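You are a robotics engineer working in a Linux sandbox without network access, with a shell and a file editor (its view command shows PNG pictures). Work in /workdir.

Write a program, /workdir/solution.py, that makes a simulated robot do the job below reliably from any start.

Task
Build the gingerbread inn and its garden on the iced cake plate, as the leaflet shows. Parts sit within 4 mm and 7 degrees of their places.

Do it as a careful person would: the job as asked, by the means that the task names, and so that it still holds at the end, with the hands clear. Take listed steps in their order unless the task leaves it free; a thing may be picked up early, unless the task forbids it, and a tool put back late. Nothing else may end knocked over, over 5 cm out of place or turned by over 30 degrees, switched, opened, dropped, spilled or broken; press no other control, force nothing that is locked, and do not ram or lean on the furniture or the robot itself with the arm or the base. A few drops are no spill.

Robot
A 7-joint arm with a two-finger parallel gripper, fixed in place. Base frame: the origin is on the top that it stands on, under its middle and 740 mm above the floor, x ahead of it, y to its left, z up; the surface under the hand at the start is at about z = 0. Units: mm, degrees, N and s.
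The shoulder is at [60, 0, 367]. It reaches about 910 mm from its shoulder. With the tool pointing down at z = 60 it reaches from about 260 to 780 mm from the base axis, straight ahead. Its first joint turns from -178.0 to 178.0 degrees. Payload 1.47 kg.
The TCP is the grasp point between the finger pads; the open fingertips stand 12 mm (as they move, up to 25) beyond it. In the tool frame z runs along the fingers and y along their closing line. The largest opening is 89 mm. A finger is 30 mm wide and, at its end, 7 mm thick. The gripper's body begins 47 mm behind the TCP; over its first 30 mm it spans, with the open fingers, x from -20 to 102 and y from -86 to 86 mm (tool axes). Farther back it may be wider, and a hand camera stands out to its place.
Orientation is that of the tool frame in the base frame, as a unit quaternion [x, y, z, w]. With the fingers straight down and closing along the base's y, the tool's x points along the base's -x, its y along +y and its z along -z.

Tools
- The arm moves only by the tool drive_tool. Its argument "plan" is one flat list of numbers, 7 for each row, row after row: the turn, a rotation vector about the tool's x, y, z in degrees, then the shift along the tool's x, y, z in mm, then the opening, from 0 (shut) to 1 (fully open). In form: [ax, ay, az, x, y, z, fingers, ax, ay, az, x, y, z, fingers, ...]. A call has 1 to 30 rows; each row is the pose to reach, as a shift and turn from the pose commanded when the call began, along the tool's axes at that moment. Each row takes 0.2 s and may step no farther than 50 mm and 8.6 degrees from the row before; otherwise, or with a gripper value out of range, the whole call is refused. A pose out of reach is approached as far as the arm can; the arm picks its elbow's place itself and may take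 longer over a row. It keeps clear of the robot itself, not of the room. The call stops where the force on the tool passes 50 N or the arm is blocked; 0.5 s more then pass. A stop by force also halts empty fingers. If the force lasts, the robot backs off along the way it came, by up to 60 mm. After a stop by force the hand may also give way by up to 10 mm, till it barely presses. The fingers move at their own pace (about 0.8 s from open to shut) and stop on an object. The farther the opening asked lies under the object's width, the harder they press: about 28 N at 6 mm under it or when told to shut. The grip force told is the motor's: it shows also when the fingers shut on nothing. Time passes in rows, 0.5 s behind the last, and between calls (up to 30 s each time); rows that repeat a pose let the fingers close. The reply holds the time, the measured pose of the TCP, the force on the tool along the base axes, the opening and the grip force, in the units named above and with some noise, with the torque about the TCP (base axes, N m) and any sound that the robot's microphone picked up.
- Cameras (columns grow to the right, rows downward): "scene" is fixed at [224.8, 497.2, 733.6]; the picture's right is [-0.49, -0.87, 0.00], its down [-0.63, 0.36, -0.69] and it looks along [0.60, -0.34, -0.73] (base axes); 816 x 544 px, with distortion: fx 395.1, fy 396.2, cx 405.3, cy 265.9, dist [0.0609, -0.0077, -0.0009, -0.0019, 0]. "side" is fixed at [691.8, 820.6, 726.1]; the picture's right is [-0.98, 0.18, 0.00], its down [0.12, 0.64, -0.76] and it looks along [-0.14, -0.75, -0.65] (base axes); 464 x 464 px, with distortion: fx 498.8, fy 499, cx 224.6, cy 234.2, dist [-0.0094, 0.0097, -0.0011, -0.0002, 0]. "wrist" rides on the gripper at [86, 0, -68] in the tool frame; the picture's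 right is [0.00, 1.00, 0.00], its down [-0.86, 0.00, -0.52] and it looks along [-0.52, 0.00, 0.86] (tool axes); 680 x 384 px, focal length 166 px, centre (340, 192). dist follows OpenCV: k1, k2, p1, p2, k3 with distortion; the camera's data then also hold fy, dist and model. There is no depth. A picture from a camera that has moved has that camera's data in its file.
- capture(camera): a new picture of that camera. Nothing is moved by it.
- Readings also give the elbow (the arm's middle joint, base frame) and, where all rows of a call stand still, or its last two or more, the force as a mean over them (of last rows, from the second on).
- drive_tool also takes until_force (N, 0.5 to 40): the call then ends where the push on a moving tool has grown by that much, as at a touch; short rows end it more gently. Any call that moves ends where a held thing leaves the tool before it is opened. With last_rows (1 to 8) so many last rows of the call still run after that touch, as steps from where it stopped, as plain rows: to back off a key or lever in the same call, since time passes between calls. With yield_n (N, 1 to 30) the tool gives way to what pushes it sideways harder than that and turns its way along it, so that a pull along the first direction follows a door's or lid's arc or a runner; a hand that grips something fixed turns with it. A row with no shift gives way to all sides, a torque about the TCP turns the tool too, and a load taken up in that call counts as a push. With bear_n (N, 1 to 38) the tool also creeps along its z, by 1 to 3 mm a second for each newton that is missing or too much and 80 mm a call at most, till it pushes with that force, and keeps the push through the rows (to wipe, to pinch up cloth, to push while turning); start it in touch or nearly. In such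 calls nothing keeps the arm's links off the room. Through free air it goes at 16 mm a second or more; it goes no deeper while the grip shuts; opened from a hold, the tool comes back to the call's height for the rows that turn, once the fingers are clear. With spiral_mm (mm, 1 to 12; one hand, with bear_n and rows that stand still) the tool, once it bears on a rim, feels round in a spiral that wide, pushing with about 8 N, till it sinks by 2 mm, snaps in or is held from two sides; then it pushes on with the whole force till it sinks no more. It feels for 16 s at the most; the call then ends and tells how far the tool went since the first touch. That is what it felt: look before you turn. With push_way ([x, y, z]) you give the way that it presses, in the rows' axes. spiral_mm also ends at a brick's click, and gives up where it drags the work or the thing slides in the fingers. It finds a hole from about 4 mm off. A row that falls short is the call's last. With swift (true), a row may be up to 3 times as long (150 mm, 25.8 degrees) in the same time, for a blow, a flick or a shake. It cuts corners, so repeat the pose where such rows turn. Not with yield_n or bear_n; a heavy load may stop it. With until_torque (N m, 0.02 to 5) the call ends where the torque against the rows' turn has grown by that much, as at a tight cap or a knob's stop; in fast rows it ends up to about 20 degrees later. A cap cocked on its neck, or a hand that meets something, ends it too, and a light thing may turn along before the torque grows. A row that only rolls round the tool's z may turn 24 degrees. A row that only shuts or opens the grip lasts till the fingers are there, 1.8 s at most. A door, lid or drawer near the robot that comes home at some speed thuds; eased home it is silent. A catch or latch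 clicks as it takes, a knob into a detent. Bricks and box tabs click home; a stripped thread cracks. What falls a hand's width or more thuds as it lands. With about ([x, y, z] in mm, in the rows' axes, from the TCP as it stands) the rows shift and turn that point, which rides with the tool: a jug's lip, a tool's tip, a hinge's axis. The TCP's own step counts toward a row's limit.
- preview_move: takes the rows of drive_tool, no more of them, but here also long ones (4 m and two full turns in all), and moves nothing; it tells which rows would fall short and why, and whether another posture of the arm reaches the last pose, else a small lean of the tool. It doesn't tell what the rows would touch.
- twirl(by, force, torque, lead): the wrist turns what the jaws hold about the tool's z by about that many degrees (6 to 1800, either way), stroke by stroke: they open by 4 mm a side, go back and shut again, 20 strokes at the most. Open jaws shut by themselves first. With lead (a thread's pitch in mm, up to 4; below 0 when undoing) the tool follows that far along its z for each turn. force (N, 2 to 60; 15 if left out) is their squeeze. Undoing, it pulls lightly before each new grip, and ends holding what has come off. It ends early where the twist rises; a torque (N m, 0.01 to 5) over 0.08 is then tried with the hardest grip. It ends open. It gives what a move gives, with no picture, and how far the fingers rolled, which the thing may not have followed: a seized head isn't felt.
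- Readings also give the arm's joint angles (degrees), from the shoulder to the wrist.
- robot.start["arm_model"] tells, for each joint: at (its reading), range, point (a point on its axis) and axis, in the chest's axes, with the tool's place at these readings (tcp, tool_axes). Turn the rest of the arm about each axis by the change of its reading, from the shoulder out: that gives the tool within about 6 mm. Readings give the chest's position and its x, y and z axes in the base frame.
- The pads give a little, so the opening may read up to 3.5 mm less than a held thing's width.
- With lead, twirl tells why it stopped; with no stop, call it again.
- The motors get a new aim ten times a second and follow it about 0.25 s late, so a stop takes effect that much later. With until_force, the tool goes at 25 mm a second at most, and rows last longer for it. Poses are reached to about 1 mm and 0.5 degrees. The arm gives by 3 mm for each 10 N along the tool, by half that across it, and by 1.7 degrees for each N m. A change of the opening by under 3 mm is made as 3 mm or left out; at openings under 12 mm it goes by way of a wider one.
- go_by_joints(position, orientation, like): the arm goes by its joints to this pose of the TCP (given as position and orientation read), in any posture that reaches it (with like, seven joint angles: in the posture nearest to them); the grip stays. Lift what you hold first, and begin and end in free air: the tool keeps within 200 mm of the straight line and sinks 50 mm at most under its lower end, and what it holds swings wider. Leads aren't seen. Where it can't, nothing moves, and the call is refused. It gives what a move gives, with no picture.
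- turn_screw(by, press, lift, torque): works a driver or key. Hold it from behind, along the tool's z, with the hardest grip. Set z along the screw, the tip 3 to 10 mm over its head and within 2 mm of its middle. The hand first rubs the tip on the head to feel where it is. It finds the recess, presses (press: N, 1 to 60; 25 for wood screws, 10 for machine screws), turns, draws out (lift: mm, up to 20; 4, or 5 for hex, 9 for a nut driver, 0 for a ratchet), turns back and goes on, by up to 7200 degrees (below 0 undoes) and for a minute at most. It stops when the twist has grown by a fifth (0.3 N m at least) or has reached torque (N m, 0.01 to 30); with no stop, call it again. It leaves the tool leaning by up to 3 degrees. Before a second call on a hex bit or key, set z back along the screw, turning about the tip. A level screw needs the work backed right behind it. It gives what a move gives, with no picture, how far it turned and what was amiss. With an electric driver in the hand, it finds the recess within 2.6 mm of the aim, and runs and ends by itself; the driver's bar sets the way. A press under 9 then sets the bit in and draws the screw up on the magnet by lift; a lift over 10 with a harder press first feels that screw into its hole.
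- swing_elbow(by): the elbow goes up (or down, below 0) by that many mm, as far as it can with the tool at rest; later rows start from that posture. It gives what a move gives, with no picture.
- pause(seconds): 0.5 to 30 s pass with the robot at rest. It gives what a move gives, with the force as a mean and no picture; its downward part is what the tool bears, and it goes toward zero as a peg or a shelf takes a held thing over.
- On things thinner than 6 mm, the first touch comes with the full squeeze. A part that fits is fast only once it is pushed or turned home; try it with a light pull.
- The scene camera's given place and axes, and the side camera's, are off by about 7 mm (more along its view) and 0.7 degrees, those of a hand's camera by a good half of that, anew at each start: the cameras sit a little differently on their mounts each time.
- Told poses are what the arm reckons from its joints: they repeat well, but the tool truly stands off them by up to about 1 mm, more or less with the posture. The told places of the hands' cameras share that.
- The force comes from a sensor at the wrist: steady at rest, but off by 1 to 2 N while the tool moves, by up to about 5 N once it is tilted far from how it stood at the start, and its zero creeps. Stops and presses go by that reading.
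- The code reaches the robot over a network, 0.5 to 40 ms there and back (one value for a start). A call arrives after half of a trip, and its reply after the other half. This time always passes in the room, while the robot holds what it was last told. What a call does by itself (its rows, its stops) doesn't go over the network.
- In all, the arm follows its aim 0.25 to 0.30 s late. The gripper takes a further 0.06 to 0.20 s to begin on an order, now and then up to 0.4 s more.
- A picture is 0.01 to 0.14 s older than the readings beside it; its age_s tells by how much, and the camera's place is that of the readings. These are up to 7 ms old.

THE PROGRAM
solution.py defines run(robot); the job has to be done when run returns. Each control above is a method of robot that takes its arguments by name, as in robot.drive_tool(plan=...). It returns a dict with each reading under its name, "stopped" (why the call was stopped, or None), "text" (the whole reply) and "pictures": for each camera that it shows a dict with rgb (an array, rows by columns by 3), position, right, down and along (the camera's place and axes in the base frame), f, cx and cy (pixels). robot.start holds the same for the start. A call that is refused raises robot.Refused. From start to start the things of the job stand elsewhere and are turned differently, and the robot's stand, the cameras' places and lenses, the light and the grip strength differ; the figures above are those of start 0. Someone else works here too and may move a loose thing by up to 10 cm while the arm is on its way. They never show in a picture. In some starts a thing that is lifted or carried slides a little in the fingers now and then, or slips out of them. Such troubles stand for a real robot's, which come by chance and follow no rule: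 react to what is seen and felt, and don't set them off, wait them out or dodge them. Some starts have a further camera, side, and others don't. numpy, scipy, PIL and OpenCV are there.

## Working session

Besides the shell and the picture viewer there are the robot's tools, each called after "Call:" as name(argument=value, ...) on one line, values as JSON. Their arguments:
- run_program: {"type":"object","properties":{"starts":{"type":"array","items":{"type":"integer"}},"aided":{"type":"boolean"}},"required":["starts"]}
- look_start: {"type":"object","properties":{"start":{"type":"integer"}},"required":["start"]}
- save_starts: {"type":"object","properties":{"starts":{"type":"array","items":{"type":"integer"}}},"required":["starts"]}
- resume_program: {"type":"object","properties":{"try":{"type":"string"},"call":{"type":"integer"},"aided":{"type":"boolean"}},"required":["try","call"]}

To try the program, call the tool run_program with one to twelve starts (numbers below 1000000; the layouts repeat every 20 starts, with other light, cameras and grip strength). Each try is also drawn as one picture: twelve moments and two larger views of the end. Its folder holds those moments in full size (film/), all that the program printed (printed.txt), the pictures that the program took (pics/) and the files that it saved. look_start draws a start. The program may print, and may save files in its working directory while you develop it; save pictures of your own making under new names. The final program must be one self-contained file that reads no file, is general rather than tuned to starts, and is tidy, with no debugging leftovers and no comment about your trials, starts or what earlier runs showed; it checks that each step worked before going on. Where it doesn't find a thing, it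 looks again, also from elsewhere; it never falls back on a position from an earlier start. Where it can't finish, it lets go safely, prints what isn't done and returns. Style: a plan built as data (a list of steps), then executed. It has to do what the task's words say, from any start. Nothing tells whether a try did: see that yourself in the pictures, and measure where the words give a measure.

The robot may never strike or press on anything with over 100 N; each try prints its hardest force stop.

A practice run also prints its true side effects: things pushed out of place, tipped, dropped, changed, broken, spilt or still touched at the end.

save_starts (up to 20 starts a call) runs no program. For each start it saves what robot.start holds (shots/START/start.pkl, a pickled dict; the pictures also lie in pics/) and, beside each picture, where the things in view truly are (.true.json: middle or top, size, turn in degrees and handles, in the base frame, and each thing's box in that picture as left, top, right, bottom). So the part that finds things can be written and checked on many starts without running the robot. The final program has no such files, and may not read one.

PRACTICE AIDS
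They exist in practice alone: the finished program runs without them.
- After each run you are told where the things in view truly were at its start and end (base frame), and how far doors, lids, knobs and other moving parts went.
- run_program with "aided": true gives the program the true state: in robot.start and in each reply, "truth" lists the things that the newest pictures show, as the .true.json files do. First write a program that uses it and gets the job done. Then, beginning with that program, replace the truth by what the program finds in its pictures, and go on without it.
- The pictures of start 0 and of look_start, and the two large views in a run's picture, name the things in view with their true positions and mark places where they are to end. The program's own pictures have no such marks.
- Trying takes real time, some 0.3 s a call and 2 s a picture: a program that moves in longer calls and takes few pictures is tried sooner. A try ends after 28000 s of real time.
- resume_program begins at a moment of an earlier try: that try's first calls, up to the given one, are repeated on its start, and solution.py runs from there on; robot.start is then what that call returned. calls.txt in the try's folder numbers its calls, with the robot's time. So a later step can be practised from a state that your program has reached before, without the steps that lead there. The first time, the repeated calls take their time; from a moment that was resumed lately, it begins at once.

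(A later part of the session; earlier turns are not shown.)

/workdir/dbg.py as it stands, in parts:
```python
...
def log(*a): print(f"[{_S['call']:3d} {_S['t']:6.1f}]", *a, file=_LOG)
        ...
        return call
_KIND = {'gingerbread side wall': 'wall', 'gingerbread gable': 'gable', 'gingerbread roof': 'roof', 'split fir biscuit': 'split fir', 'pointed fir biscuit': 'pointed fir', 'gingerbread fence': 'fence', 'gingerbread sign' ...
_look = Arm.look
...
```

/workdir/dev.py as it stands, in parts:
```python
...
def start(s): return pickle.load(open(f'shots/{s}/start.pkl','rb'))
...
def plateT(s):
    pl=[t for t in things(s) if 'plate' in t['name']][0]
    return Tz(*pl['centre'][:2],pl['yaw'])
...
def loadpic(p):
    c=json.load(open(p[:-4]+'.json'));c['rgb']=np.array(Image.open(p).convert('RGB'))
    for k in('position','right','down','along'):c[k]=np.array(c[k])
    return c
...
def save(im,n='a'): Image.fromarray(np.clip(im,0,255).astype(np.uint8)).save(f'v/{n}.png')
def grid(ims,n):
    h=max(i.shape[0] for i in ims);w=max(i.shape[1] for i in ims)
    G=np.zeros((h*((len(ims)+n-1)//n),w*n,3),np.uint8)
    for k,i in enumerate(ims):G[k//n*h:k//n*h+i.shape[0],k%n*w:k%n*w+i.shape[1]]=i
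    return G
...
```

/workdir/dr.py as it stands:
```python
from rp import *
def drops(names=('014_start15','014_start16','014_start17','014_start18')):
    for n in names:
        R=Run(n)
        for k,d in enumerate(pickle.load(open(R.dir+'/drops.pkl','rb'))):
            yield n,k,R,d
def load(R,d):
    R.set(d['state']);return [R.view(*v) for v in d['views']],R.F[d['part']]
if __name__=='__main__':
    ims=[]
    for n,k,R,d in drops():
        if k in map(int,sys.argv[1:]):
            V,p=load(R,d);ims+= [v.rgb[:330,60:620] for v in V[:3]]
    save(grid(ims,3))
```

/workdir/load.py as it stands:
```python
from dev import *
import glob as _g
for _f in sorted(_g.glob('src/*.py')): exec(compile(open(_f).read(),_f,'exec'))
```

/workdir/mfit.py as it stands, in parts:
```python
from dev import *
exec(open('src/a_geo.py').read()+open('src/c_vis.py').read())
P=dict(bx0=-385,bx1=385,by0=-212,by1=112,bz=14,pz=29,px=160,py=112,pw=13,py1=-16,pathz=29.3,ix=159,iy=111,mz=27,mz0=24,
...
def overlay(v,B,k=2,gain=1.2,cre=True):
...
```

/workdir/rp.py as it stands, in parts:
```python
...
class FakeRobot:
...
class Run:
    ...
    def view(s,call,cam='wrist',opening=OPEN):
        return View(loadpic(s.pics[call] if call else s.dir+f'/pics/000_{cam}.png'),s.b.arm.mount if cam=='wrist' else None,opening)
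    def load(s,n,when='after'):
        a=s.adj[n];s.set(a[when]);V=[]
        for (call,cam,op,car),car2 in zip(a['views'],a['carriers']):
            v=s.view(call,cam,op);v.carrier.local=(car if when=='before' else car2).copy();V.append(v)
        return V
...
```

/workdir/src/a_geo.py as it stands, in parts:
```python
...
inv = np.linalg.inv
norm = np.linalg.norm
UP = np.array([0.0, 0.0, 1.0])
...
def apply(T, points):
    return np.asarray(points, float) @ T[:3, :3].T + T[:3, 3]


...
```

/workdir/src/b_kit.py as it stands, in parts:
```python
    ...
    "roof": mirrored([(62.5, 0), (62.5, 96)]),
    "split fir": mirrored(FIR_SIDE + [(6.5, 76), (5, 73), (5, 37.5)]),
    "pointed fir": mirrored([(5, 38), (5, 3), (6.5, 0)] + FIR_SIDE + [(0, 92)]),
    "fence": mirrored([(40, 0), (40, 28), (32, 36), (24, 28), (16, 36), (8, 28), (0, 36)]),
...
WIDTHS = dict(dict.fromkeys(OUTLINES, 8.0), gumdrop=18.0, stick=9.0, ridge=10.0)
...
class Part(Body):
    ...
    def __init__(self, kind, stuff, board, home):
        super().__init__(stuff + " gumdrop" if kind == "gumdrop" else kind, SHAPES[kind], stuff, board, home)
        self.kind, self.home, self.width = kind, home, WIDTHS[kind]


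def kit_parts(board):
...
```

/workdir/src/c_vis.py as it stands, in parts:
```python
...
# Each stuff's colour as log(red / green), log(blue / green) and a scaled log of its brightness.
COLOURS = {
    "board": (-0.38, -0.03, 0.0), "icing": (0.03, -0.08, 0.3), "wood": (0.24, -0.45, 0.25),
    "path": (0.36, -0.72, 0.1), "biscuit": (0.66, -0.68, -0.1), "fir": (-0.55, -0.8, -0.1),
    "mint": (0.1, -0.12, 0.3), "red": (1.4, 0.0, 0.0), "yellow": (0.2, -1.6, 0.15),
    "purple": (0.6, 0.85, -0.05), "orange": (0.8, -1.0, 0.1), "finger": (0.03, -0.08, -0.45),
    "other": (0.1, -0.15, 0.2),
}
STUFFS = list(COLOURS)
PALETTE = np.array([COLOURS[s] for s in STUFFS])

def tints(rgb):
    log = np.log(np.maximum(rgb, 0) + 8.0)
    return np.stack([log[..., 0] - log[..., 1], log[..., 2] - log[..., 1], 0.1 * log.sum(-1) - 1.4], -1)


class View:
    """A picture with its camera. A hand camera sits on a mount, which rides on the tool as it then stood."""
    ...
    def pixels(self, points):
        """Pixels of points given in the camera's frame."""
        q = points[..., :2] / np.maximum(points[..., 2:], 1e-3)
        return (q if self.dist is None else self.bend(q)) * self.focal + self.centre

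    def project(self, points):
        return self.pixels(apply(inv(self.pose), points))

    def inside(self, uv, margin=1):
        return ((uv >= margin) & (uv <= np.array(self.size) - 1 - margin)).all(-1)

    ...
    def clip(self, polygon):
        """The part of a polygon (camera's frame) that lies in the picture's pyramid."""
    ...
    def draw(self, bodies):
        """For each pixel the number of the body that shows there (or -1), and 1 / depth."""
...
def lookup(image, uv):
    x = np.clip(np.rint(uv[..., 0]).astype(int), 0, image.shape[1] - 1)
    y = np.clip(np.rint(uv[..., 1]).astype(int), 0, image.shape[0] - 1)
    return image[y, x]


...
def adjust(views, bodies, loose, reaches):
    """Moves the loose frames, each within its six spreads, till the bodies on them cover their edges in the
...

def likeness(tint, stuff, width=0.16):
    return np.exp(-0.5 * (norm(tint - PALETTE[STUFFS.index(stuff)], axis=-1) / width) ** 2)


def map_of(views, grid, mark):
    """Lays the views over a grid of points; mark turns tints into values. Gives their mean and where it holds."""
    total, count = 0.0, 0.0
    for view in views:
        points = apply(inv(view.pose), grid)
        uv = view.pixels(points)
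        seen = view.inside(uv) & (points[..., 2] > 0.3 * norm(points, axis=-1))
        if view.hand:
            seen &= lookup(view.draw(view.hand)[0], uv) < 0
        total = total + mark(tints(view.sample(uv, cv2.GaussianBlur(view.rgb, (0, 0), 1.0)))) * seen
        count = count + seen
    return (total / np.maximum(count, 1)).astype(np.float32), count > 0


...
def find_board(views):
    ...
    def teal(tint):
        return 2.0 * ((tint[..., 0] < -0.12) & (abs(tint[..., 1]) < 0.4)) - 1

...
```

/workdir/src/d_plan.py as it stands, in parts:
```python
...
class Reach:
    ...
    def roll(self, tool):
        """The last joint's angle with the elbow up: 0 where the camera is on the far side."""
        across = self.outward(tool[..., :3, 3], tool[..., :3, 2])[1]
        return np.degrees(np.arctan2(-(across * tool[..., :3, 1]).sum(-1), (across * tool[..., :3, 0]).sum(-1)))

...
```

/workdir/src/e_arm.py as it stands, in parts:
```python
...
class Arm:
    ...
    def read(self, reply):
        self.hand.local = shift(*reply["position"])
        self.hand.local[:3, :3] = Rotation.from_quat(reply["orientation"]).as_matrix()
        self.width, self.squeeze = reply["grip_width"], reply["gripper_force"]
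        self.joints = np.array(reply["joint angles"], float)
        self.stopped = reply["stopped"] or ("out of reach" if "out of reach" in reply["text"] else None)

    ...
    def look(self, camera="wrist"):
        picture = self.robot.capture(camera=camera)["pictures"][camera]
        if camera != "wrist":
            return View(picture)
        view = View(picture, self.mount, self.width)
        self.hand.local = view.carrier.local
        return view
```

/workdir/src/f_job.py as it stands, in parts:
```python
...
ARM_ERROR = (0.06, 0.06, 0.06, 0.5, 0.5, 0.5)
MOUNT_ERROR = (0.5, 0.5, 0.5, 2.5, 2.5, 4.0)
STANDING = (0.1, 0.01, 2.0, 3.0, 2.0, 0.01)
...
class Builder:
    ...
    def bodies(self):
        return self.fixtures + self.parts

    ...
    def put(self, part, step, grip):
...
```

View /workdir/v/a.png

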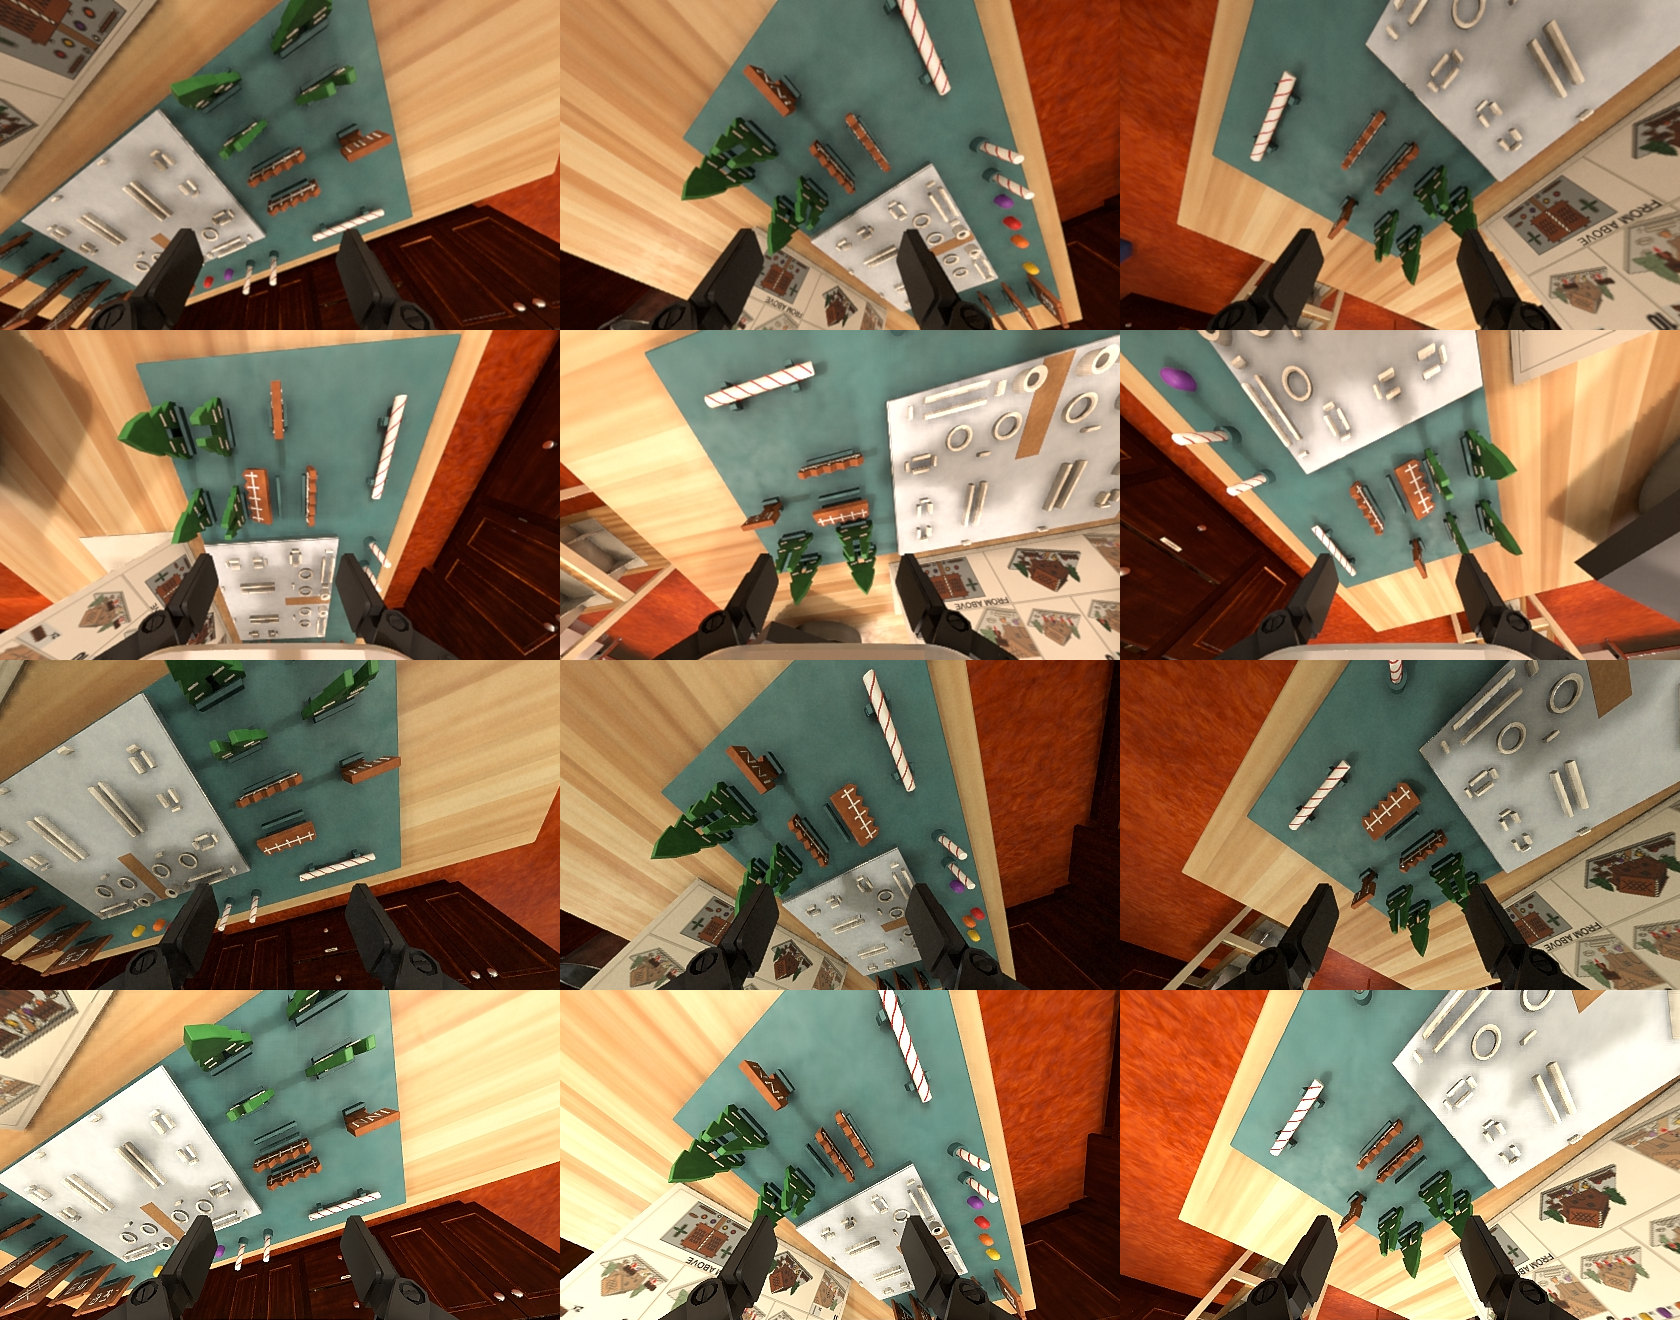

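```bash
cd /workdir && cat > col.py <<'E'
from rp import *
ims=[]
C=dict(board=(0,200,200),icing=(255,255,255),wood=(150,150,60),path=(90,90,255),biscuit=(150,70,20),fir=(0,200,0),mint=(255,150,200),red=(255,0,0),yellow=(255,255,0),purple=(200,0,255),orange=(255,150,0))
for n in ('014_start15','014_start16','014_start17','014_start18'):
    R=Run(n);D=collections.defaultdict(list)
    for k in (1,3,4):
        for v in R.load(k):
            B=R.b.bodies()+v.hand;lab=v.draw(B)[0];st=np.array([STUFFS.index(b.stuff) for b in B]+[-1])[lab];t=tints(cv2.GaussianBlur(v.rgb,(0,0),.7))
            for s in C:
                m=cv2.erode((st==STUFFS.index(s)).astype(np.uint8),np.ones((3,3)))>0;D[s].append(t[m])
    im=np.zeros((800,700,3),np.uint8);print(n)
    for a in np.arange(-2,2.1,.5): cv2.line(im,(int(250+a*200),0),(int(250+a*200),800),(40,40,40));cv2.line(im,(0,int(300-a*200)),(700,int(300-a*200)),(40,40,40))
    for s in C:
        P=np.vstack(D[s]);print('  ',s,np.median(P,0),end='');P=P[np.random.permutation(len(P))[:1500]]
        for p in P: cv2.circle(im,(int(250+p[0]*200),int(300-p[1]*200)),1,C[s],-1)
    print();ims.append(im)
save(cv2.resize(grid(ims,2),None,fx=.8,fy=.8,interpolation=cv2.INTER_AREA))
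E
export OMP_NUM_THREADS=1; python3 col.py
```

```text
014_start15
   board [-0.19 -0.12 -0.06]   icing [ 0.08 -0.09  0.15]   wood [ 0.3  -0.44  0.07]   path [ 0.38 -0.48  0.  ]   biscuit [ 0.62 -0.62 -0.29]   fir [-0.39 -0.7  -0.26]   mint [ 0.11 -0.15  0.06]   red [ 1.15 -0.19 -0.11]   yellow [ 0.31 -1.3  -0.09]   purple [ 0.56  0.51 -0.07]   orange [ 0.74 -0.83 -0.09]
014_start16
   board [-0.19 -0.11 -0.01]   icing [ 0.08 -0.08  0.21]   wood [ 0.3  -0.41  0.11]   path [ 0.37 -0.47  0.08]   biscuit [ 0.61 -0.59 -0.24]   fir [-0.33 -0.65 -0.18]   mint [ 0.08 -0.12  0.16]   red [ 1.11 -0.16 -0.03]   yellow [ 0.31 -1.28 -0.04]   purple [ 0.55  0.51 -0.01]   orange [ 0.65 -0.79 -0.02]
014_start17
   board [-0.26 -0.12 -0.08]   icing [ 0.01 -0.1   0.14]   wood [ 0.23 -0.44  0.04]   path [ 0.31 -0.48  0.  ]   biscuit [ 0.51 -0.52 -0.27]   fir [-0.47 -0.7  -0.31]   mint [ 0.06 -0.15  0.11]   red [ 1.2  -0.2  -0.17]   yellow [ 0.28 -1.44 -0.09]   purple [ 0.56  0.6  -0.06]   orange [ 0.72 -0.94 -0.1 ]
014_start18
   board [-0.24 -0.1   0.02]   icing [ 0.03 -0.07  0.23]   wood [ 0.25 -0.42  0.13]   path [ 0.32 -0.48  0.1 ]   biscuit [ 0.53 -0.54 -0.21]   fir [-0.43 -0.66 -0.15]   mint [ 0.07 -0.14  0.12]   red [ 1.18 -0.2  -0.07]   yellow [ 0.3  -1.48 -0.01]   purple [0.59 0.6  0.03]   orange [ 0.68 -0.85 -0.02]
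```

View /workdir/v/a.png

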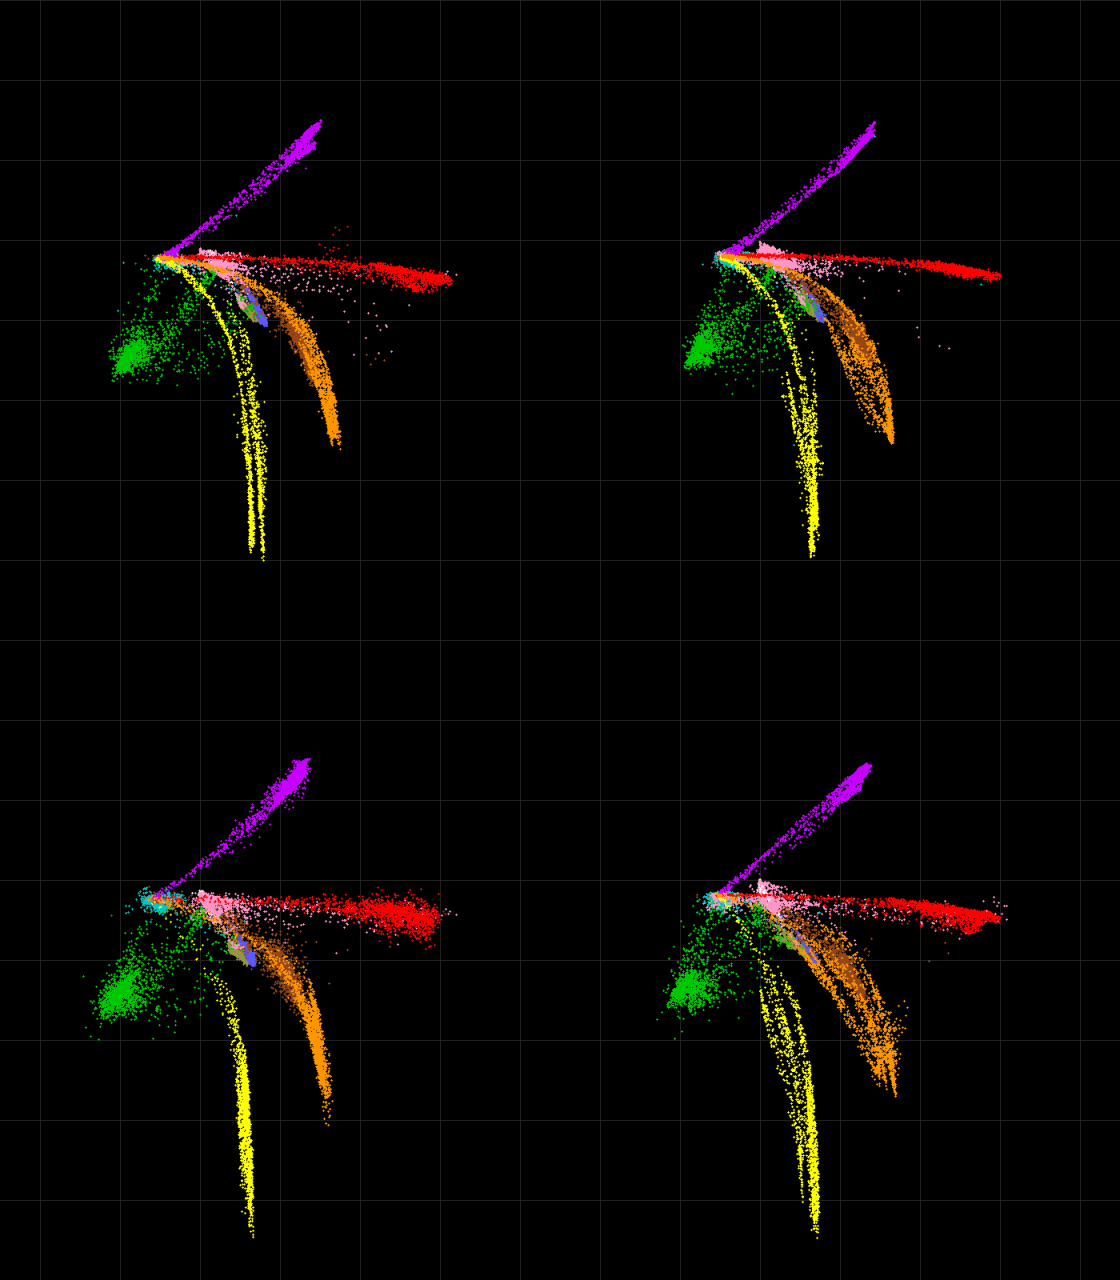

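```bash
cd /workdir && cat > col2.py <<'E'
from rp import *
for s in STARTS:
    b=Builder(FakeRobot());b.board.local=b.plate.local=plateT(s);out=[]
    srcs=[start(s)['pictures']['wrist']]
    if s in(15,16,17,18): srcs.append(loadpic(f'runs/014_start{s}/pics/000_wrist.png'))
    for p in srcs:
        v=View(p,b.arm.mount);B=b.bodies()+v.hand;lab=v.draw(B)[0];st=np.array([STUFFS.index(x.stuff) for x in B]+[-1])[lab];t=tints(cv2.GaussianBlur(v.rgb,(0,0),.7))
        o=[]
        for k in('board','icing','wood','biscuit','fir'):
            m=cv2.erode((st==STUFFS.index(k)).astype(np.uint8),np.ones((3,3)))>0
            o.append(f'{k} {np.median(t[m],0)}' if m.sum()>5 else '')
        print(s,*o)
E
export OMP_NUM_THREADS=1; python3 col2.py
```

```text
0 board [-0.32 -0.05  0.08] icing [-0.05 -0.01  0.26] wood [ 0.12 -0.29  0.17] biscuit [ 0.38 -0.39 -0.04] fir [-0.5  -0.57 -0.09]
1 board [-0.28 -0.08 -0.06] icing [-0.02 -0.04  0.16] wood [ 0.22 -0.36  0.05] biscuit [ 0.47 -0.47 -0.21] fir [-0.45 -0.55 -0.16]
2 board [-0.28 -0.06 -0.02] icing [ 0.01 -0.02  0.21] wood [ 0.27 -0.38  0.07] biscuit [ 0.53 -0.51 -0.14] fir [-0.41 -0.59 -0.17]
3 board [-0.24 -0.11 -0.03] icing [ 0.02 -0.08  0.2 ] wood [ 0.23 -0.42  0.1 ] biscuit [ 0.46 -0.45 -0.07] fir [-0.33 -0.52 -0.15]
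4 board [-0.29 -0.09  0.01] icing [-0.02 -0.06  0.22] wood [ 0.2  -0.4   0.15] biscuit [ 0.47 -0.5  -0.19] fir [-0.26 -0.43 -0.13]
5 board [-0.32 -0.01  0.08] icing [-0.01  0.01  0.26] wood [ 0.22 -0.31  0.16] biscuit [ 0.36 -0.31 -0.07] fir [-0.38 -0.48 -0.1 ]
6 board [-0.28 -0.08 -0.03] icing [ 0.02 -0.05  0.21] wood [ 0.27 -0.4   0.04] biscuit [ 0.55 -0.54 -0.14] fir [-0.38 -0.51 -0.1 ]
7 board [-0.17 -0.13  0.03] icing [ 0.01 -0.07  0.22] wood [ 0.15 -0.26  0.08] biscuit [ 0.56 -0.59 -0.12] fir [-0.32 -0.5  -0.12]
8 board [-0.32 -0.07 -0.  ] icing [-0.03 -0.03  0.2 ] wood [ 0.21 -0.34  0.04] biscuit [ 0.1  -0.15 -0.04] fir [-0.27 -0.3  -0.08]
10 board [-0.27 -0.11  0.03] icing [ 0.03 -0.07  0.22] wood [ 0.23 -0.39  0.15] biscuit [ 0.45 -0.47 -0.17] fir [-0.4  -0.66 -0.2 ]
11 board [ 0.1  -0.16  0.01] icing [ 0.04 -0.06  0.15] wood [ 0.14 -0.2   0.05] biscuit [ 0.51 -0.45 -0.14] fir [-0.15 -0.35 -0.14]
12 board [-0.29 -0.08  0.  ] icing [-0.02 -0.05  0.2 ] wood [ 0.15 -0.32  0.14] biscuit [ 0.47 -0.48 -0.16] fir [-0.47 -0.63 -0.25]
13 board [-0.31 -0.05  0.05] icing [-0.   -0.    0.27] wood [ 0.2  -0.36  0.12] biscuit [ 0.43 -0.42 -0.01] fir [-0.3  -0.21  0.09]
14 board [-0.25 -0.09  0.09] icing [ 0.   -0.    0.27] wood [ 0.12 -0.41  0.2 ] biscuit [ 0.49 -0.49 -0.05] fir [-0.32 -0.43  0.02]
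15 board [-0.17 -0.12 -0.04] icing [ 0.07 -0.08  0.2 ] wood [ 0.33 -0.45  0.03] biscuit [ 0.44 -0.39 -0.17] fir [-0.13 -0.18  0.04]
15 board [-0.17 -0.12 -0.04] icing [ 0.07 -0.08  0.2 ] wood [ 0.33 -0.45  0.03] biscuit [ 0.44 -0.39 -0.17] fir [-0.13 -0.18  0.04]
16 board [-0.2  -0.1   0.06] icing [ 0.07 -0.07  0.24] wood [ 0.2  -0.37  0.19] biscuit [ 0.44 -0.39 -0.03] fir [-0.21 -0.43 -0.05]
16 board [-0.2  -0.1   0.06] icing [ 0.07 -0.07  0.24] wood [ 0.2  -0.37  0.19] biscuit [ 0.44 -0.39 -0.03] fir [-0.21 -0.43 -0.05]
17 board [-0.23 -0.12 -0.04] icing [ 0.01 -0.09  0.18] wood [ 0.24 -0.43  0.05] biscuit [ 0.5  -0.51 -0.18] fir [-0.4  -0.6  -0.19]
17 board [-0.23 -0.12 -0.04] icing [ 0.01 -0.09  0.18] wood [ 0.24 -0.43  0.05] biscuit [ 0.5  -0.51 -0.18] fir [-0.4  -0.6  -0.19]
18 board [-0.28 -0.1   0.07] icing [ 0.   -0.03  0.27] wood [ 0.24 -0.38  0.15] biscuit [ 0.39 -0.37 -0.04] fir [-0.37 -0.58 -0.11]
18 board [-0.28 -0.1   0.07] icing [ 0.   -0.03  0.27] wood [ 0.24 -0.38  0.15] biscuit [ 0.39 -0.37 -0.04] fir [-0.37 -0.58 -0.11]
19 board [-0.26 -0.1   0.03] icing [ 0.01 -0.06  0.23] wood [ 0.26 -0.41  0.12] biscuit [ 0.49 -0.49 -0.09] fir [-0.4  -0.63 -0.13]
```

```bash
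cd /workdir && python3 - <<'E'
def sub(f,a,b):
    s=open(f).read();assert a in s,(f,a);open(f,'w').write(s.replace(a,b,1))
s=open('src/c_vis.py').read()
a=s.index('COLOURS = {');b=s.index('STUFFS = list')
s=s[:a]+'''COLOURS = {
    "board": (-0.25, -0.09, 0.0), "icing": (0.02, -0.06, 0.2), "wood": (0.24, -0.4, 0.11),
    "path": (0.31, -0.45, 0.08), "biscuit": (0.55, -0.55, -0.17), "fir": (-0.44, -0.66, -0.2),
    "mint": (0.06, -0.1, 0.18), "red": (1.2, -0.17, -0.06), "yellow": (0.28, -1.45, -0.02),
    "purple": (0.58, 0.62, -0.01), "orange": (0.7, -0.95, -0.02), "finger": (0.02, -0.06, -0.45),
    "other": (0.1, -0.15, 0.2),
}
TRIMS = {"biscuit": "icing", "fir": "icing", "mint": "red"}
'''+s[b:]
a=s.index('def likeness');b=s.index('def map_of')
s=s[:a]+s[b:]
s=s.replace("return 2.0 * ((tint[..., 0] < -0.12) & (abs(tint[..., 1]) < 0.4)) - 1","return np.where(abs(tint[..., 1]) < 0.4, np.clip(-8 * tint[..., 0] - 0.8, -1, 1), -1)")
open('src/c_vis.py','w').write(s)
open('src/d_seek.py','w').write('''

# ---------------------------------------------------------------- finding a part that has gone astray


def likeness(tint, stuff):
    """1 where a tint is the stuff's, falling to 0. Light changes how rich a colour is more than its hue."""
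    colour = PALETTE[STUFFS.index(stuff)]
    rich = norm(colour[:2])
    a, b = colour[:2] / rich
    axes = np.array([(a, b, 0), (-b, a, 0), (0, 0, 1)]).T / (0.07 + 0.17 * rich, 0.06 + 0.05 * rich, 0.15)
    return np.exp(-0.5 * (((tint - colour) @ axes) ** 2).sum(-1))


@functools.cache
def skin(shape, count=260):
    """Points spread evenly over a solid, each with its normal as long as the area that it stands for."""
    rng, points, normals = np.random.default_rng(0), [], []
    areas = np.array([np.cross(p, np.roll(p, -1, 0)).sum(0) / 2 for p in (shape.points[f] for f in shape.faces)])
    for face, area in zip(shape.faces, areas):
        corners = shape.points[face]
        u = (corners[1] - corners[0]) / norm(corners[1] - corners[0])
        axes = np.array([u, np.cross(area, u) / norm(area)])
        flat = np.float32((corners - corners[0]) @ axes.T)
        wanted = max(1, round(count * norm(area) / norm(areas, axis=1).sum()))
        spots = flat.min(0) + np.ptp(flat, axis=0) * ((rng.random(2) + np.outer(range(20 * wanted), (0.7549, 0.5698))) % 1)
        spots = spots[[cv2.pointPolygonTest(flat, tuple(spot), False) >= 0 for spot in spots]][:wanted]
        points.append(corners[0] + spots @ axes)
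        normals += [area / wanted] * len(spots)
    return np.float32(np.vstack(points)), np.float32(normals)


class Traces:
    """How much each pixel of a view speaks for a part, rather than for what would show there without it."""

    def __init__(self, view, part, bodies):
        self.view, self.skin = view, skin(part.shape)
        shown = [b for b in bodies if b is not part] + view.hand
        label, self.near = view.draw(shown)
        stuffs = np.array([STUFFS.index(b.stuff) for b in shown] + [STUFFS.index("other")])[label]
        tint = tints(cv2.GaussianBlur(view.rgb, (0, 0), 0.6))
        neutral = np.isin(stuffs, [STUFFS.index("board"), STUFFS.index("icing")])
        if neutral.sum() > 500:
            tint -= np.median(tint[neutral] - PALETTE[stuffs[neutral]], 0)

        def looks_like(stuff):
            if stuff == "other":
                return 1.0
            return np.maximum(likeness(tint, stuff), 0.25 * likeness(tint, TRIMS.get(stuff, stuff)))

        behind = np.max([looks_like(STUFFS[n]) * cv2.dilate(np.uint8(stuffs == n), np.ones((3, 3)))
                         for n in np.unique(stuffs)], 0)
        self.alike = looks_like(part.stuff)
        self.image = np.float32(np.log((self.alike + 0.03) / (behind + 0.03)) / 3)

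    def total(self, poses, image=None):
        """For a stack of poses: the sum of the image over what would show of the part, and the size of that."""
        points, normals = self.skin
        T = np.float32(inv(self.view.pose) @ poses)
        turns, shifts = T[:, :3, :3], T[:, :3, 3]
        seen = (turns.reshape(-1, 3) @ points.T).reshape(len(T), 3, -1).transpose(0, 2, 1) + shifts[:, None]
        facing = -np.einsum("ni,nij->nj", shifts, turns) @ normals.T - (points * normals).sum(1)
        uv = self.view.pixels(seen)
        shows = self.view.inside(uv) & (lookup(self.near, uv) * (seen[..., 2] - 2) < 1) & (seen[..., 2] > 30)
        weight = np.maximum(facing, 0) * shows * 200 ** 2 / np.maximum(norm(seen, axis=-1), 30) ** 3
        return (weight * lookup(self.image if image is None else image, uv)).sum(1), weight.sum(1)

    def at(self, points):
        seen = apply(inv(self.view.pose), points)
        uv = self.view.pixels(seen)
        shows = self.view.inside(uv) & (lookup(self.near, uv) * seen[:, 2] < 1) & (seen[:, 2] > 30)
        return shows * lookup(cv2.GaussianBlur(self.image, (0, 0), 1.2), uv)


def jiggled(poses, middle, turns, shifts):
    """Poses turned about the part's middle and shifted, along the base's axes."""
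    moved = poses.copy()
    moved[:, :3, :3] = Rotation.from_rotvec(turns, degrees=True).as_matrix() @ poses[:, :3, :3]
    moved[:, :3, 3] += (poses - moved)[:, :3, :3] @ middle + shifts
    return moved


def locate(views, part, bodies, board):
    """The pose, standing or lying anyhow, at which the part best accounts for the views; None if they don't show it."""
    rng = np.random.default_rng(0)
    traces = [Traces(view, part, bodies) for view in views]
    grid = apply(board, np.mgrid[-440:440:5, -260:170:5, 4:170:5].reshape(3, -1).T)
    odds = np.maximum(sum(t.at(grid) for t in traces) - 1.1, 0) ** 2
    if not odds.any():
        return None
    size = np.ptp(part.shape.points, axis=0).max()

    def scores(poses):
        return sum(t.total(poses)[0] for t in traces)

    def climb(poses, freedom):
        for kept, tries, step in [(60, 16, 0.12)] * 6 + [(20, 30, 0.06)] * 6 + [(6, 60, 0.03)] * 8 + [(2, 120, 0.012)] * 6:
            poses = np.repeat(poses[np.argsort(-scores(poses))[:kept]], tries, 0)
            moves = rng.normal(size=(len(poses), 6)) * rng.random((len(poses), 1)) * freedom * step
            moves[::tries] = 0
            poses = jiggled(poses, part.middle, moves[:, :3] * 170, moves[:, 3:] * (size / 2 + 15))
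            poses = poses[np.arange(0, len(poses), tries) + scores(poses).reshape(-1, tries).argmax(1)]
        return max(zip(scores(poses), poses), key=lambda pair: pair[0])

    spots = grid[rng.choice(len(grid), 3000, p=odds / odds.sum())]
    upright = np.tile(np.eye(4), (len(spots), 1, 1))
    anyhow = jiggled(upright, part.middle, Rotation.random(len(spots), rng).as_rotvec(degrees=True), spots - part.middle)
    upright = jiggled(upright, part.middle, rng.random((len(spots), 1)) * 180 * UP, spots * (1, 1, 0) + part.home[2, 3] * UP)
    (score, pose), standing = climb(np.vstack([anyhow, upright]), 1), climb(upright[:800], (0, 0, 1, 1, 1, 0))
    if standing[0] > 0.95 * score:
        score, pose = standing
    sums, sizes = np.array([t.total(pose[None], t.alike > 0.05) for t in traces])[..., 0].T
    global LAST; LAST = score, standing[0], sums, sizes
    return pose
''')
sub('src/b_kit.py','''        self.kind, self.home, self.width = kind, home, WIDTHS[kind]
''','''        self.kind, self.home, self.width = kind, home, WIDTHS[kind]
        self.middle = (self.shape.points.min(0) + self.shape.points.max(0)) / 2
''')
sub('src/f_job.py',"MOUNT_ERROR = (0.5, 0.5, 0.5, 2.5, 2.5, 4.0)","MOUNT_ERROR = (0.5, 0.5, 0.5, 4.0, 4.0, 6.0)")
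E
cat > tl.py <<'E'
from dr import *
import load as L,time
KIND={'gingerbread side wall': 'wall', 'gingerbread gable': 'gable', 'gingerbread roof': 'roof', 'split fir biscuit': 'split fir', 'pointed fir biscuit': 'pointed fir', 'gingerbread fence': 'fence', 'gingerbread sign': 'sign', 'short peppermint stick': 'stick'}
ims=[]
for name in sys.argv[1:]:
  found={}
  for n,k,R,d in drops(['014_start'+name]):
    V,p=load(R,d);V=V[:3];b=R.b;was=p.pose.copy()
    for q,T in found.items():
        if T is not None: R.F[q].put(T,b.board)
    t=time.time();T=locate(V,p,b.bodies(),b.board.pose);t=time.time()-t;found[d['part']]=T
    if T is None: print(name,k,p.name,'none');T=was
    else:
        p.put(T,b.board);r=adjust(V,b.bodies(),{p:(5,5,5,3,3,3)},(4,3,2,2))[p];T2=p.pose;found[d['part']]=T2
        tr=[x for x in d['truth'] if KIND.get(x['name'])==p.kind];e=''
        if tr:
            x=min(tr,key=lambda x:norm(x['centre']-apply(T,p.middle)));e=f"err {norm(x['centre']-apply(T,p.middle)):.1f}>{norm(x['centre']-apply(T2,p.middle)):.1f} truetilt {x['tilt']}"
        print(name,k,p.name,f'{t:.1f}s',apply(inv(b.board.pose)@T2,p.middle).round(),f'tilt {np.degrees(np.arccos(T[2,2])):.0f}>{np.degrees(np.arccos(T2[2,2])):.0f}',e,r,'sc %.0f/%.0f'%L.LAST[:2],(L.LAST[2]/(L.LAST[3]+1e-6)).round(1),L.LAST[3].round(),flush=True)
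    for v in V[::2]:
        u=np.clip(v.project(apply(T,p.middle)),(60,60),(620,324)).astype(int);ims.append(overlay(v,b.bodies(),k=2,crop=(u[0]-60,u[1]-60,u[0]+60,u[1]+60)))
save(grid(ims,8),'l'+sys.argv[1])
E
export OMP_NUM_THREADS=1; python3 tl.py 15 16 > /tmp/a.txt 2>&1 & python3 tl.py 17 18 > /tmp/b.txt 2>&1; wait; cat /tmp/a.txt /tmp/b.txt
```

```text
/workdir/tl.py:18: RuntimeWarning: invalid value encountered in arccos
  print(name,k,p.name,f'{t:.1f}s',apply(inv(b.board.pose)@T2,p.middle).round(),f'tilt {np.degrees(np.arccos(T[2,2])):.0f}>{np.degrees(np.arccos(T2[2,2])):.0f}',e,r,'sc %.0f/%.0f'%L.LAST[:2],(L.LAST[2]/(L.LAST[3]+1e-6)).round(1),L.LAST[3].round(),flush=True)
15 0 yellow gumdrop 1.9s [-179. -170.   24.] tilt nan>1  (72, 72) sc 600/600 [0.9 0.8 0.8] [246. 245. 245.]
15 1 fence 1.6s [238. -10.  31.] tilt 0>0 err 0.6>1.0 truetilt 0 (99, 106) sc 2365/2365 [0.7 0.7 0.8] [1076. 1081. 1024.]
15 2 pointed fir 1.7s [226.  64.  54.] tilt 57>46 err 5.0>0.3 truetilt 45 (147, 190) sc 5080/2665 [0.9 0.9 0.9] [2323. 2476. 2498.]
15 3 stick 1.3s [ 140. -170.   44.] tilt 0>0 err 0.7>0.8 truetilt 0 (67, 67) sc 589/589 [1.  1.  0.8] [249. 248. 245.]
15 4 wall 1.3s [-268. -222.   14.] tilt 133>109 err 9.6>1.2 truetilt 109 (148, 187) sc 7832/3832 [0.9 0.9 0.9] [2942. 4977. 2623.]
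15 5 red gumdrop 1.3s [ -32. -206.   24.] tilt 0>1  (64, 65) sc 587/587 [0.9 0.8 0.8] [247. 245. 239.]
15 6 sign 1.2s [334. -24.  44.] tilt 0>0 err 0.8>0.8 truetilt 0 (101, 105) sc 2270/2270 [0.8 0.8 0.8] [1094.  953.  856.]
15 7 ridge 1.3s [ 281. -152.   29.] tilt 0>1  (213, 213) sc 2616/2616 [1. 1. 1.] [ 825. 1089.  733.]
15 8 split fir 1.3s [226.  35.  52.] tilt 11>12 err 0.6>0.7 truetilt 12 (93, 111) sc 2350/1408 [1.  0.9 0.9] [945. 903. 922.]
15 9 gable 1.3s [-267.   53.   55.] tilt 52>53 err 1.9>0.7 truetilt 53 (271, 279) sc 23679/11160 [1.  0.9 0.9] [11266.  8286. 10632.]
15 10 orange gumdrop none
15 11 purple gumdrop 1.3s [   7. -129.   18.] tilt 176>174  (51, 65) sc 681/639 [0.9 0.9 0.9] [254. 247. 239.]
16 0 yellow gumdrop 1.3s [ -98. -180.   24.] tilt 0>0  (66, 67) sc 546/546 [0.9 0.9 0.9] [211. 220. 215.]
16 1 fence 1.2s [239.  12.  25.] tilt 108>114 err 1.0>1.2 truetilt 115 (139, 166) sc 3641/2057 [0.8 0.8 0.8] [1727. 1454. 1836.]
16 2 pointed fir 1.2s [222.  61.  52.] tilt 56>53 err 7.5>5.0 truetilt 43 (106, 195) sc 3488/1762 [0.9 0.9 0.9] [2122. 1912. 2135.]
16 3 stick 1.3s [  65. -132.   28.] tilt 71>72 err 3.6>2.0 truetilt 72 (75, 75) sc 829/110 [1. 1. 1.] [365. 372. 388.]
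16 4 wall 1.3s [-270. -172.   44.] tilt 13>10 err 1.9>1.0 truetilt 11 (192, 212) sc 5809/4364 [0.8 0.9 0.9] [2011. 2564. 3212.]
16 5 purple gumdrop 1.3s [  60. -151.   19.] tilt 175>172  (58, 65) sc 602/569 [0.9 0.9 0.9] [215. 228. 219.]
16 6 sign 1.2s [333. -24.  44.] tilt nan>0 err 0.8>0.7 truetilt 0 (95, 101) sc 1687/1687 [0.9 0.9 0.9] [574. 970. 595.]
16 7 ridge 1.2s [ 289. -152.   30.] tilt 0>0  (184, 184) sc 2198/2198 [1. 1. 1.] [789. 805. 779.]
16 8 split fir 1.2s [224.  36.  51.] tilt 12>11 err 0.9>1.1 truetilt 12 (77, 89) sc 1494/941 [0.9 0.7 0.8] [819. 868. 883.]
16 9 gable 1.3s [-281.  113.   18.] tilt 36>36 err 58.0>57.1 truetilt 61 (18, 74) sc 4711/-2385 [0.9 0.9 1. ] [3824. 3557. 1892.]
16 10 orange gumdrop 1.3s [ -58. -184.   23.] tilt 0>1  (67, 67) sc 514/514 [0.9 0.8 0.8] [218. 217. 217.]
16 11 red gumdrop 1.3s [ -36. -159.   23.] tilt 0>1  (62, 62) sc 551/551 [0.9 0.8 0.9] [217. 217. 217.]
17 0 red gumdrop 1.8s [ -63. -189.   24.] tilt 0>2  (66, 67) sc 635/635 [0.9 1.  0.9] [233. 233. 233.]
17 1 fence 1.6s [232. -84.  25.] tilt 108>115 err 1.5>1.1 truetilt 115 (182, 186) sc 4771/2627 [0.8 0.9 0.9] [1622. 2019. 2102.]
17 2 pointed fir 1.6s [221.  63.  54.] tilt 53>49 err 5.7>3.0 truetilt 43 (141, 199) sc 4518/2420 [0.9 1.  0.8] [2181. 2380. 2244.]
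17 3 stick none
17 4 wall 1.4s [-276. -154.   37.] tilt 52>46 err 4.9>6.1 truetilt 36 (160, 223) sc 6825/2873 [0.9 0.8 0.9] [4287. 3396. 4255.]
17 5 orange gumdrop 1.3s [ -79. -170.   24.] tilt 0>0  (68, 69) sc 560/560 [0.9 0.9 0.8] [233. 233. 234.]
17 6 sign 1.3s [318.  14.  35.] tilt 62>63 err 2.2>0.8 truetilt 63 (137, 137) sc 3190/1385 [0.8 0.9 0.9] [ 880. 1603. 1295.]
17 7 ridge 1.4s [ 287. -156.   29.] tilt 0>0  (211, 220) sc 2365/2365 [1. 1. 1.] [ 699. 1032.  645.]
17 8 split fir 1.2s [325.  48.  52.] tilt 12>12 err 1.7>1.5 truetilt 12 (105, 118) sc 2787/2002 [0.9 0.9 0.8] [1076. 1276. 1204.]
17 9 gable 1.2s [-281.   49.   78.] tilt 50>48 err 15.8>14.7 truetilt 33 (58, 341) sc 16015/7930 [0.9 0.8 0.9] [ 8358. 10369. 10445.]
17 10 yellow gumdrop 1.3s [-146. -169.   23.] tilt 0>1  (67, 67) sc 573/573 [1.  0.8 0.8] [233. 232. 232.]
17 11 purple gumdrop 1.4s [  26. -162.   24.] tilt 0>1  (62, 66) sc 633/633 [0.9 0.9 0.8] [234. 230. 234.]
18 0 orange gumdrop 1.3s [ -77. -166.   24.] tilt 0>1  (65, 65) sc 569/569 [1.  0.9 0.8] [229. 229. 227.]
18 1 fence 1.2s [232. -30.  32.] tilt 0>1 err 1.5>1.6 truetilt 0 (137, 148) sc 2377/2377 [0.8 0.8 0.8] [1187.  962. 1051.]
18 2 pointed fir 1.2s [336. 128.   8.] tilt 140>137 err 17.6>14.2 truetilt 109 (83, 138) sc 2850/743 [0.9 1.  0.9] [2099. 1494. 1008.]
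18 3 stick none
18 4 wall 1.3s [-279. -166.   43.] tilt 0>0 err 1.9>1.1 truetilt 0 (246, 252) sc 5538/5538 [0.9 0.9 1. ] [1848. 3418. 1291.]
18 5 purple gumdrop 1.4s [  40. -156.   25.] tilt 0>2  (54, 68) sc 597/597 [0.9 0.9 0.8] [228. 230. 228.]
18 6 sign 1.2s [334.  14.  33.] tilt 58>61 err 3.4>0.2 truetilt 59 (103, 112) sc 3064/1389 [0.8 1.  0.9] [ 637. 1641. 1161.]
18 7 ridge 1.2s [ 285. -155.   29.] tilt 0>0  (212, 212) sc 1903/1903 [0.9 1.  1. ] [ 661. 1004.  582.]
18 8 split fir 1.2s [325.  48.  51.] tilt 9>11 err 2.7>1.0 truetilt 11 (114, 123) sc 3069/2259 [0.9 0.9 0.9] [1183. 1252. 1389.]
18 9 gable 1.2s [-272.   62.   73.] tilt 37>33 err 3.6>0.6 truetilt 33 (250, 273) sc 13772/7979 [0.9 0.9 0.9] [9849. 5937. 8761.]
18 10 yellow gumdrop 1.3s [-113. -169.   24.] tilt 0>1  (66, 66) sc 541/541 [0.9 0.9 0.8] [226. 232. 229.]
18 11 red gumdrop 1.3s [ -57. -182.   16.] tilt 176>178  (63, 64) sc 608/574 [0.9 0.9 0.9] [233. 233. 222.]
```

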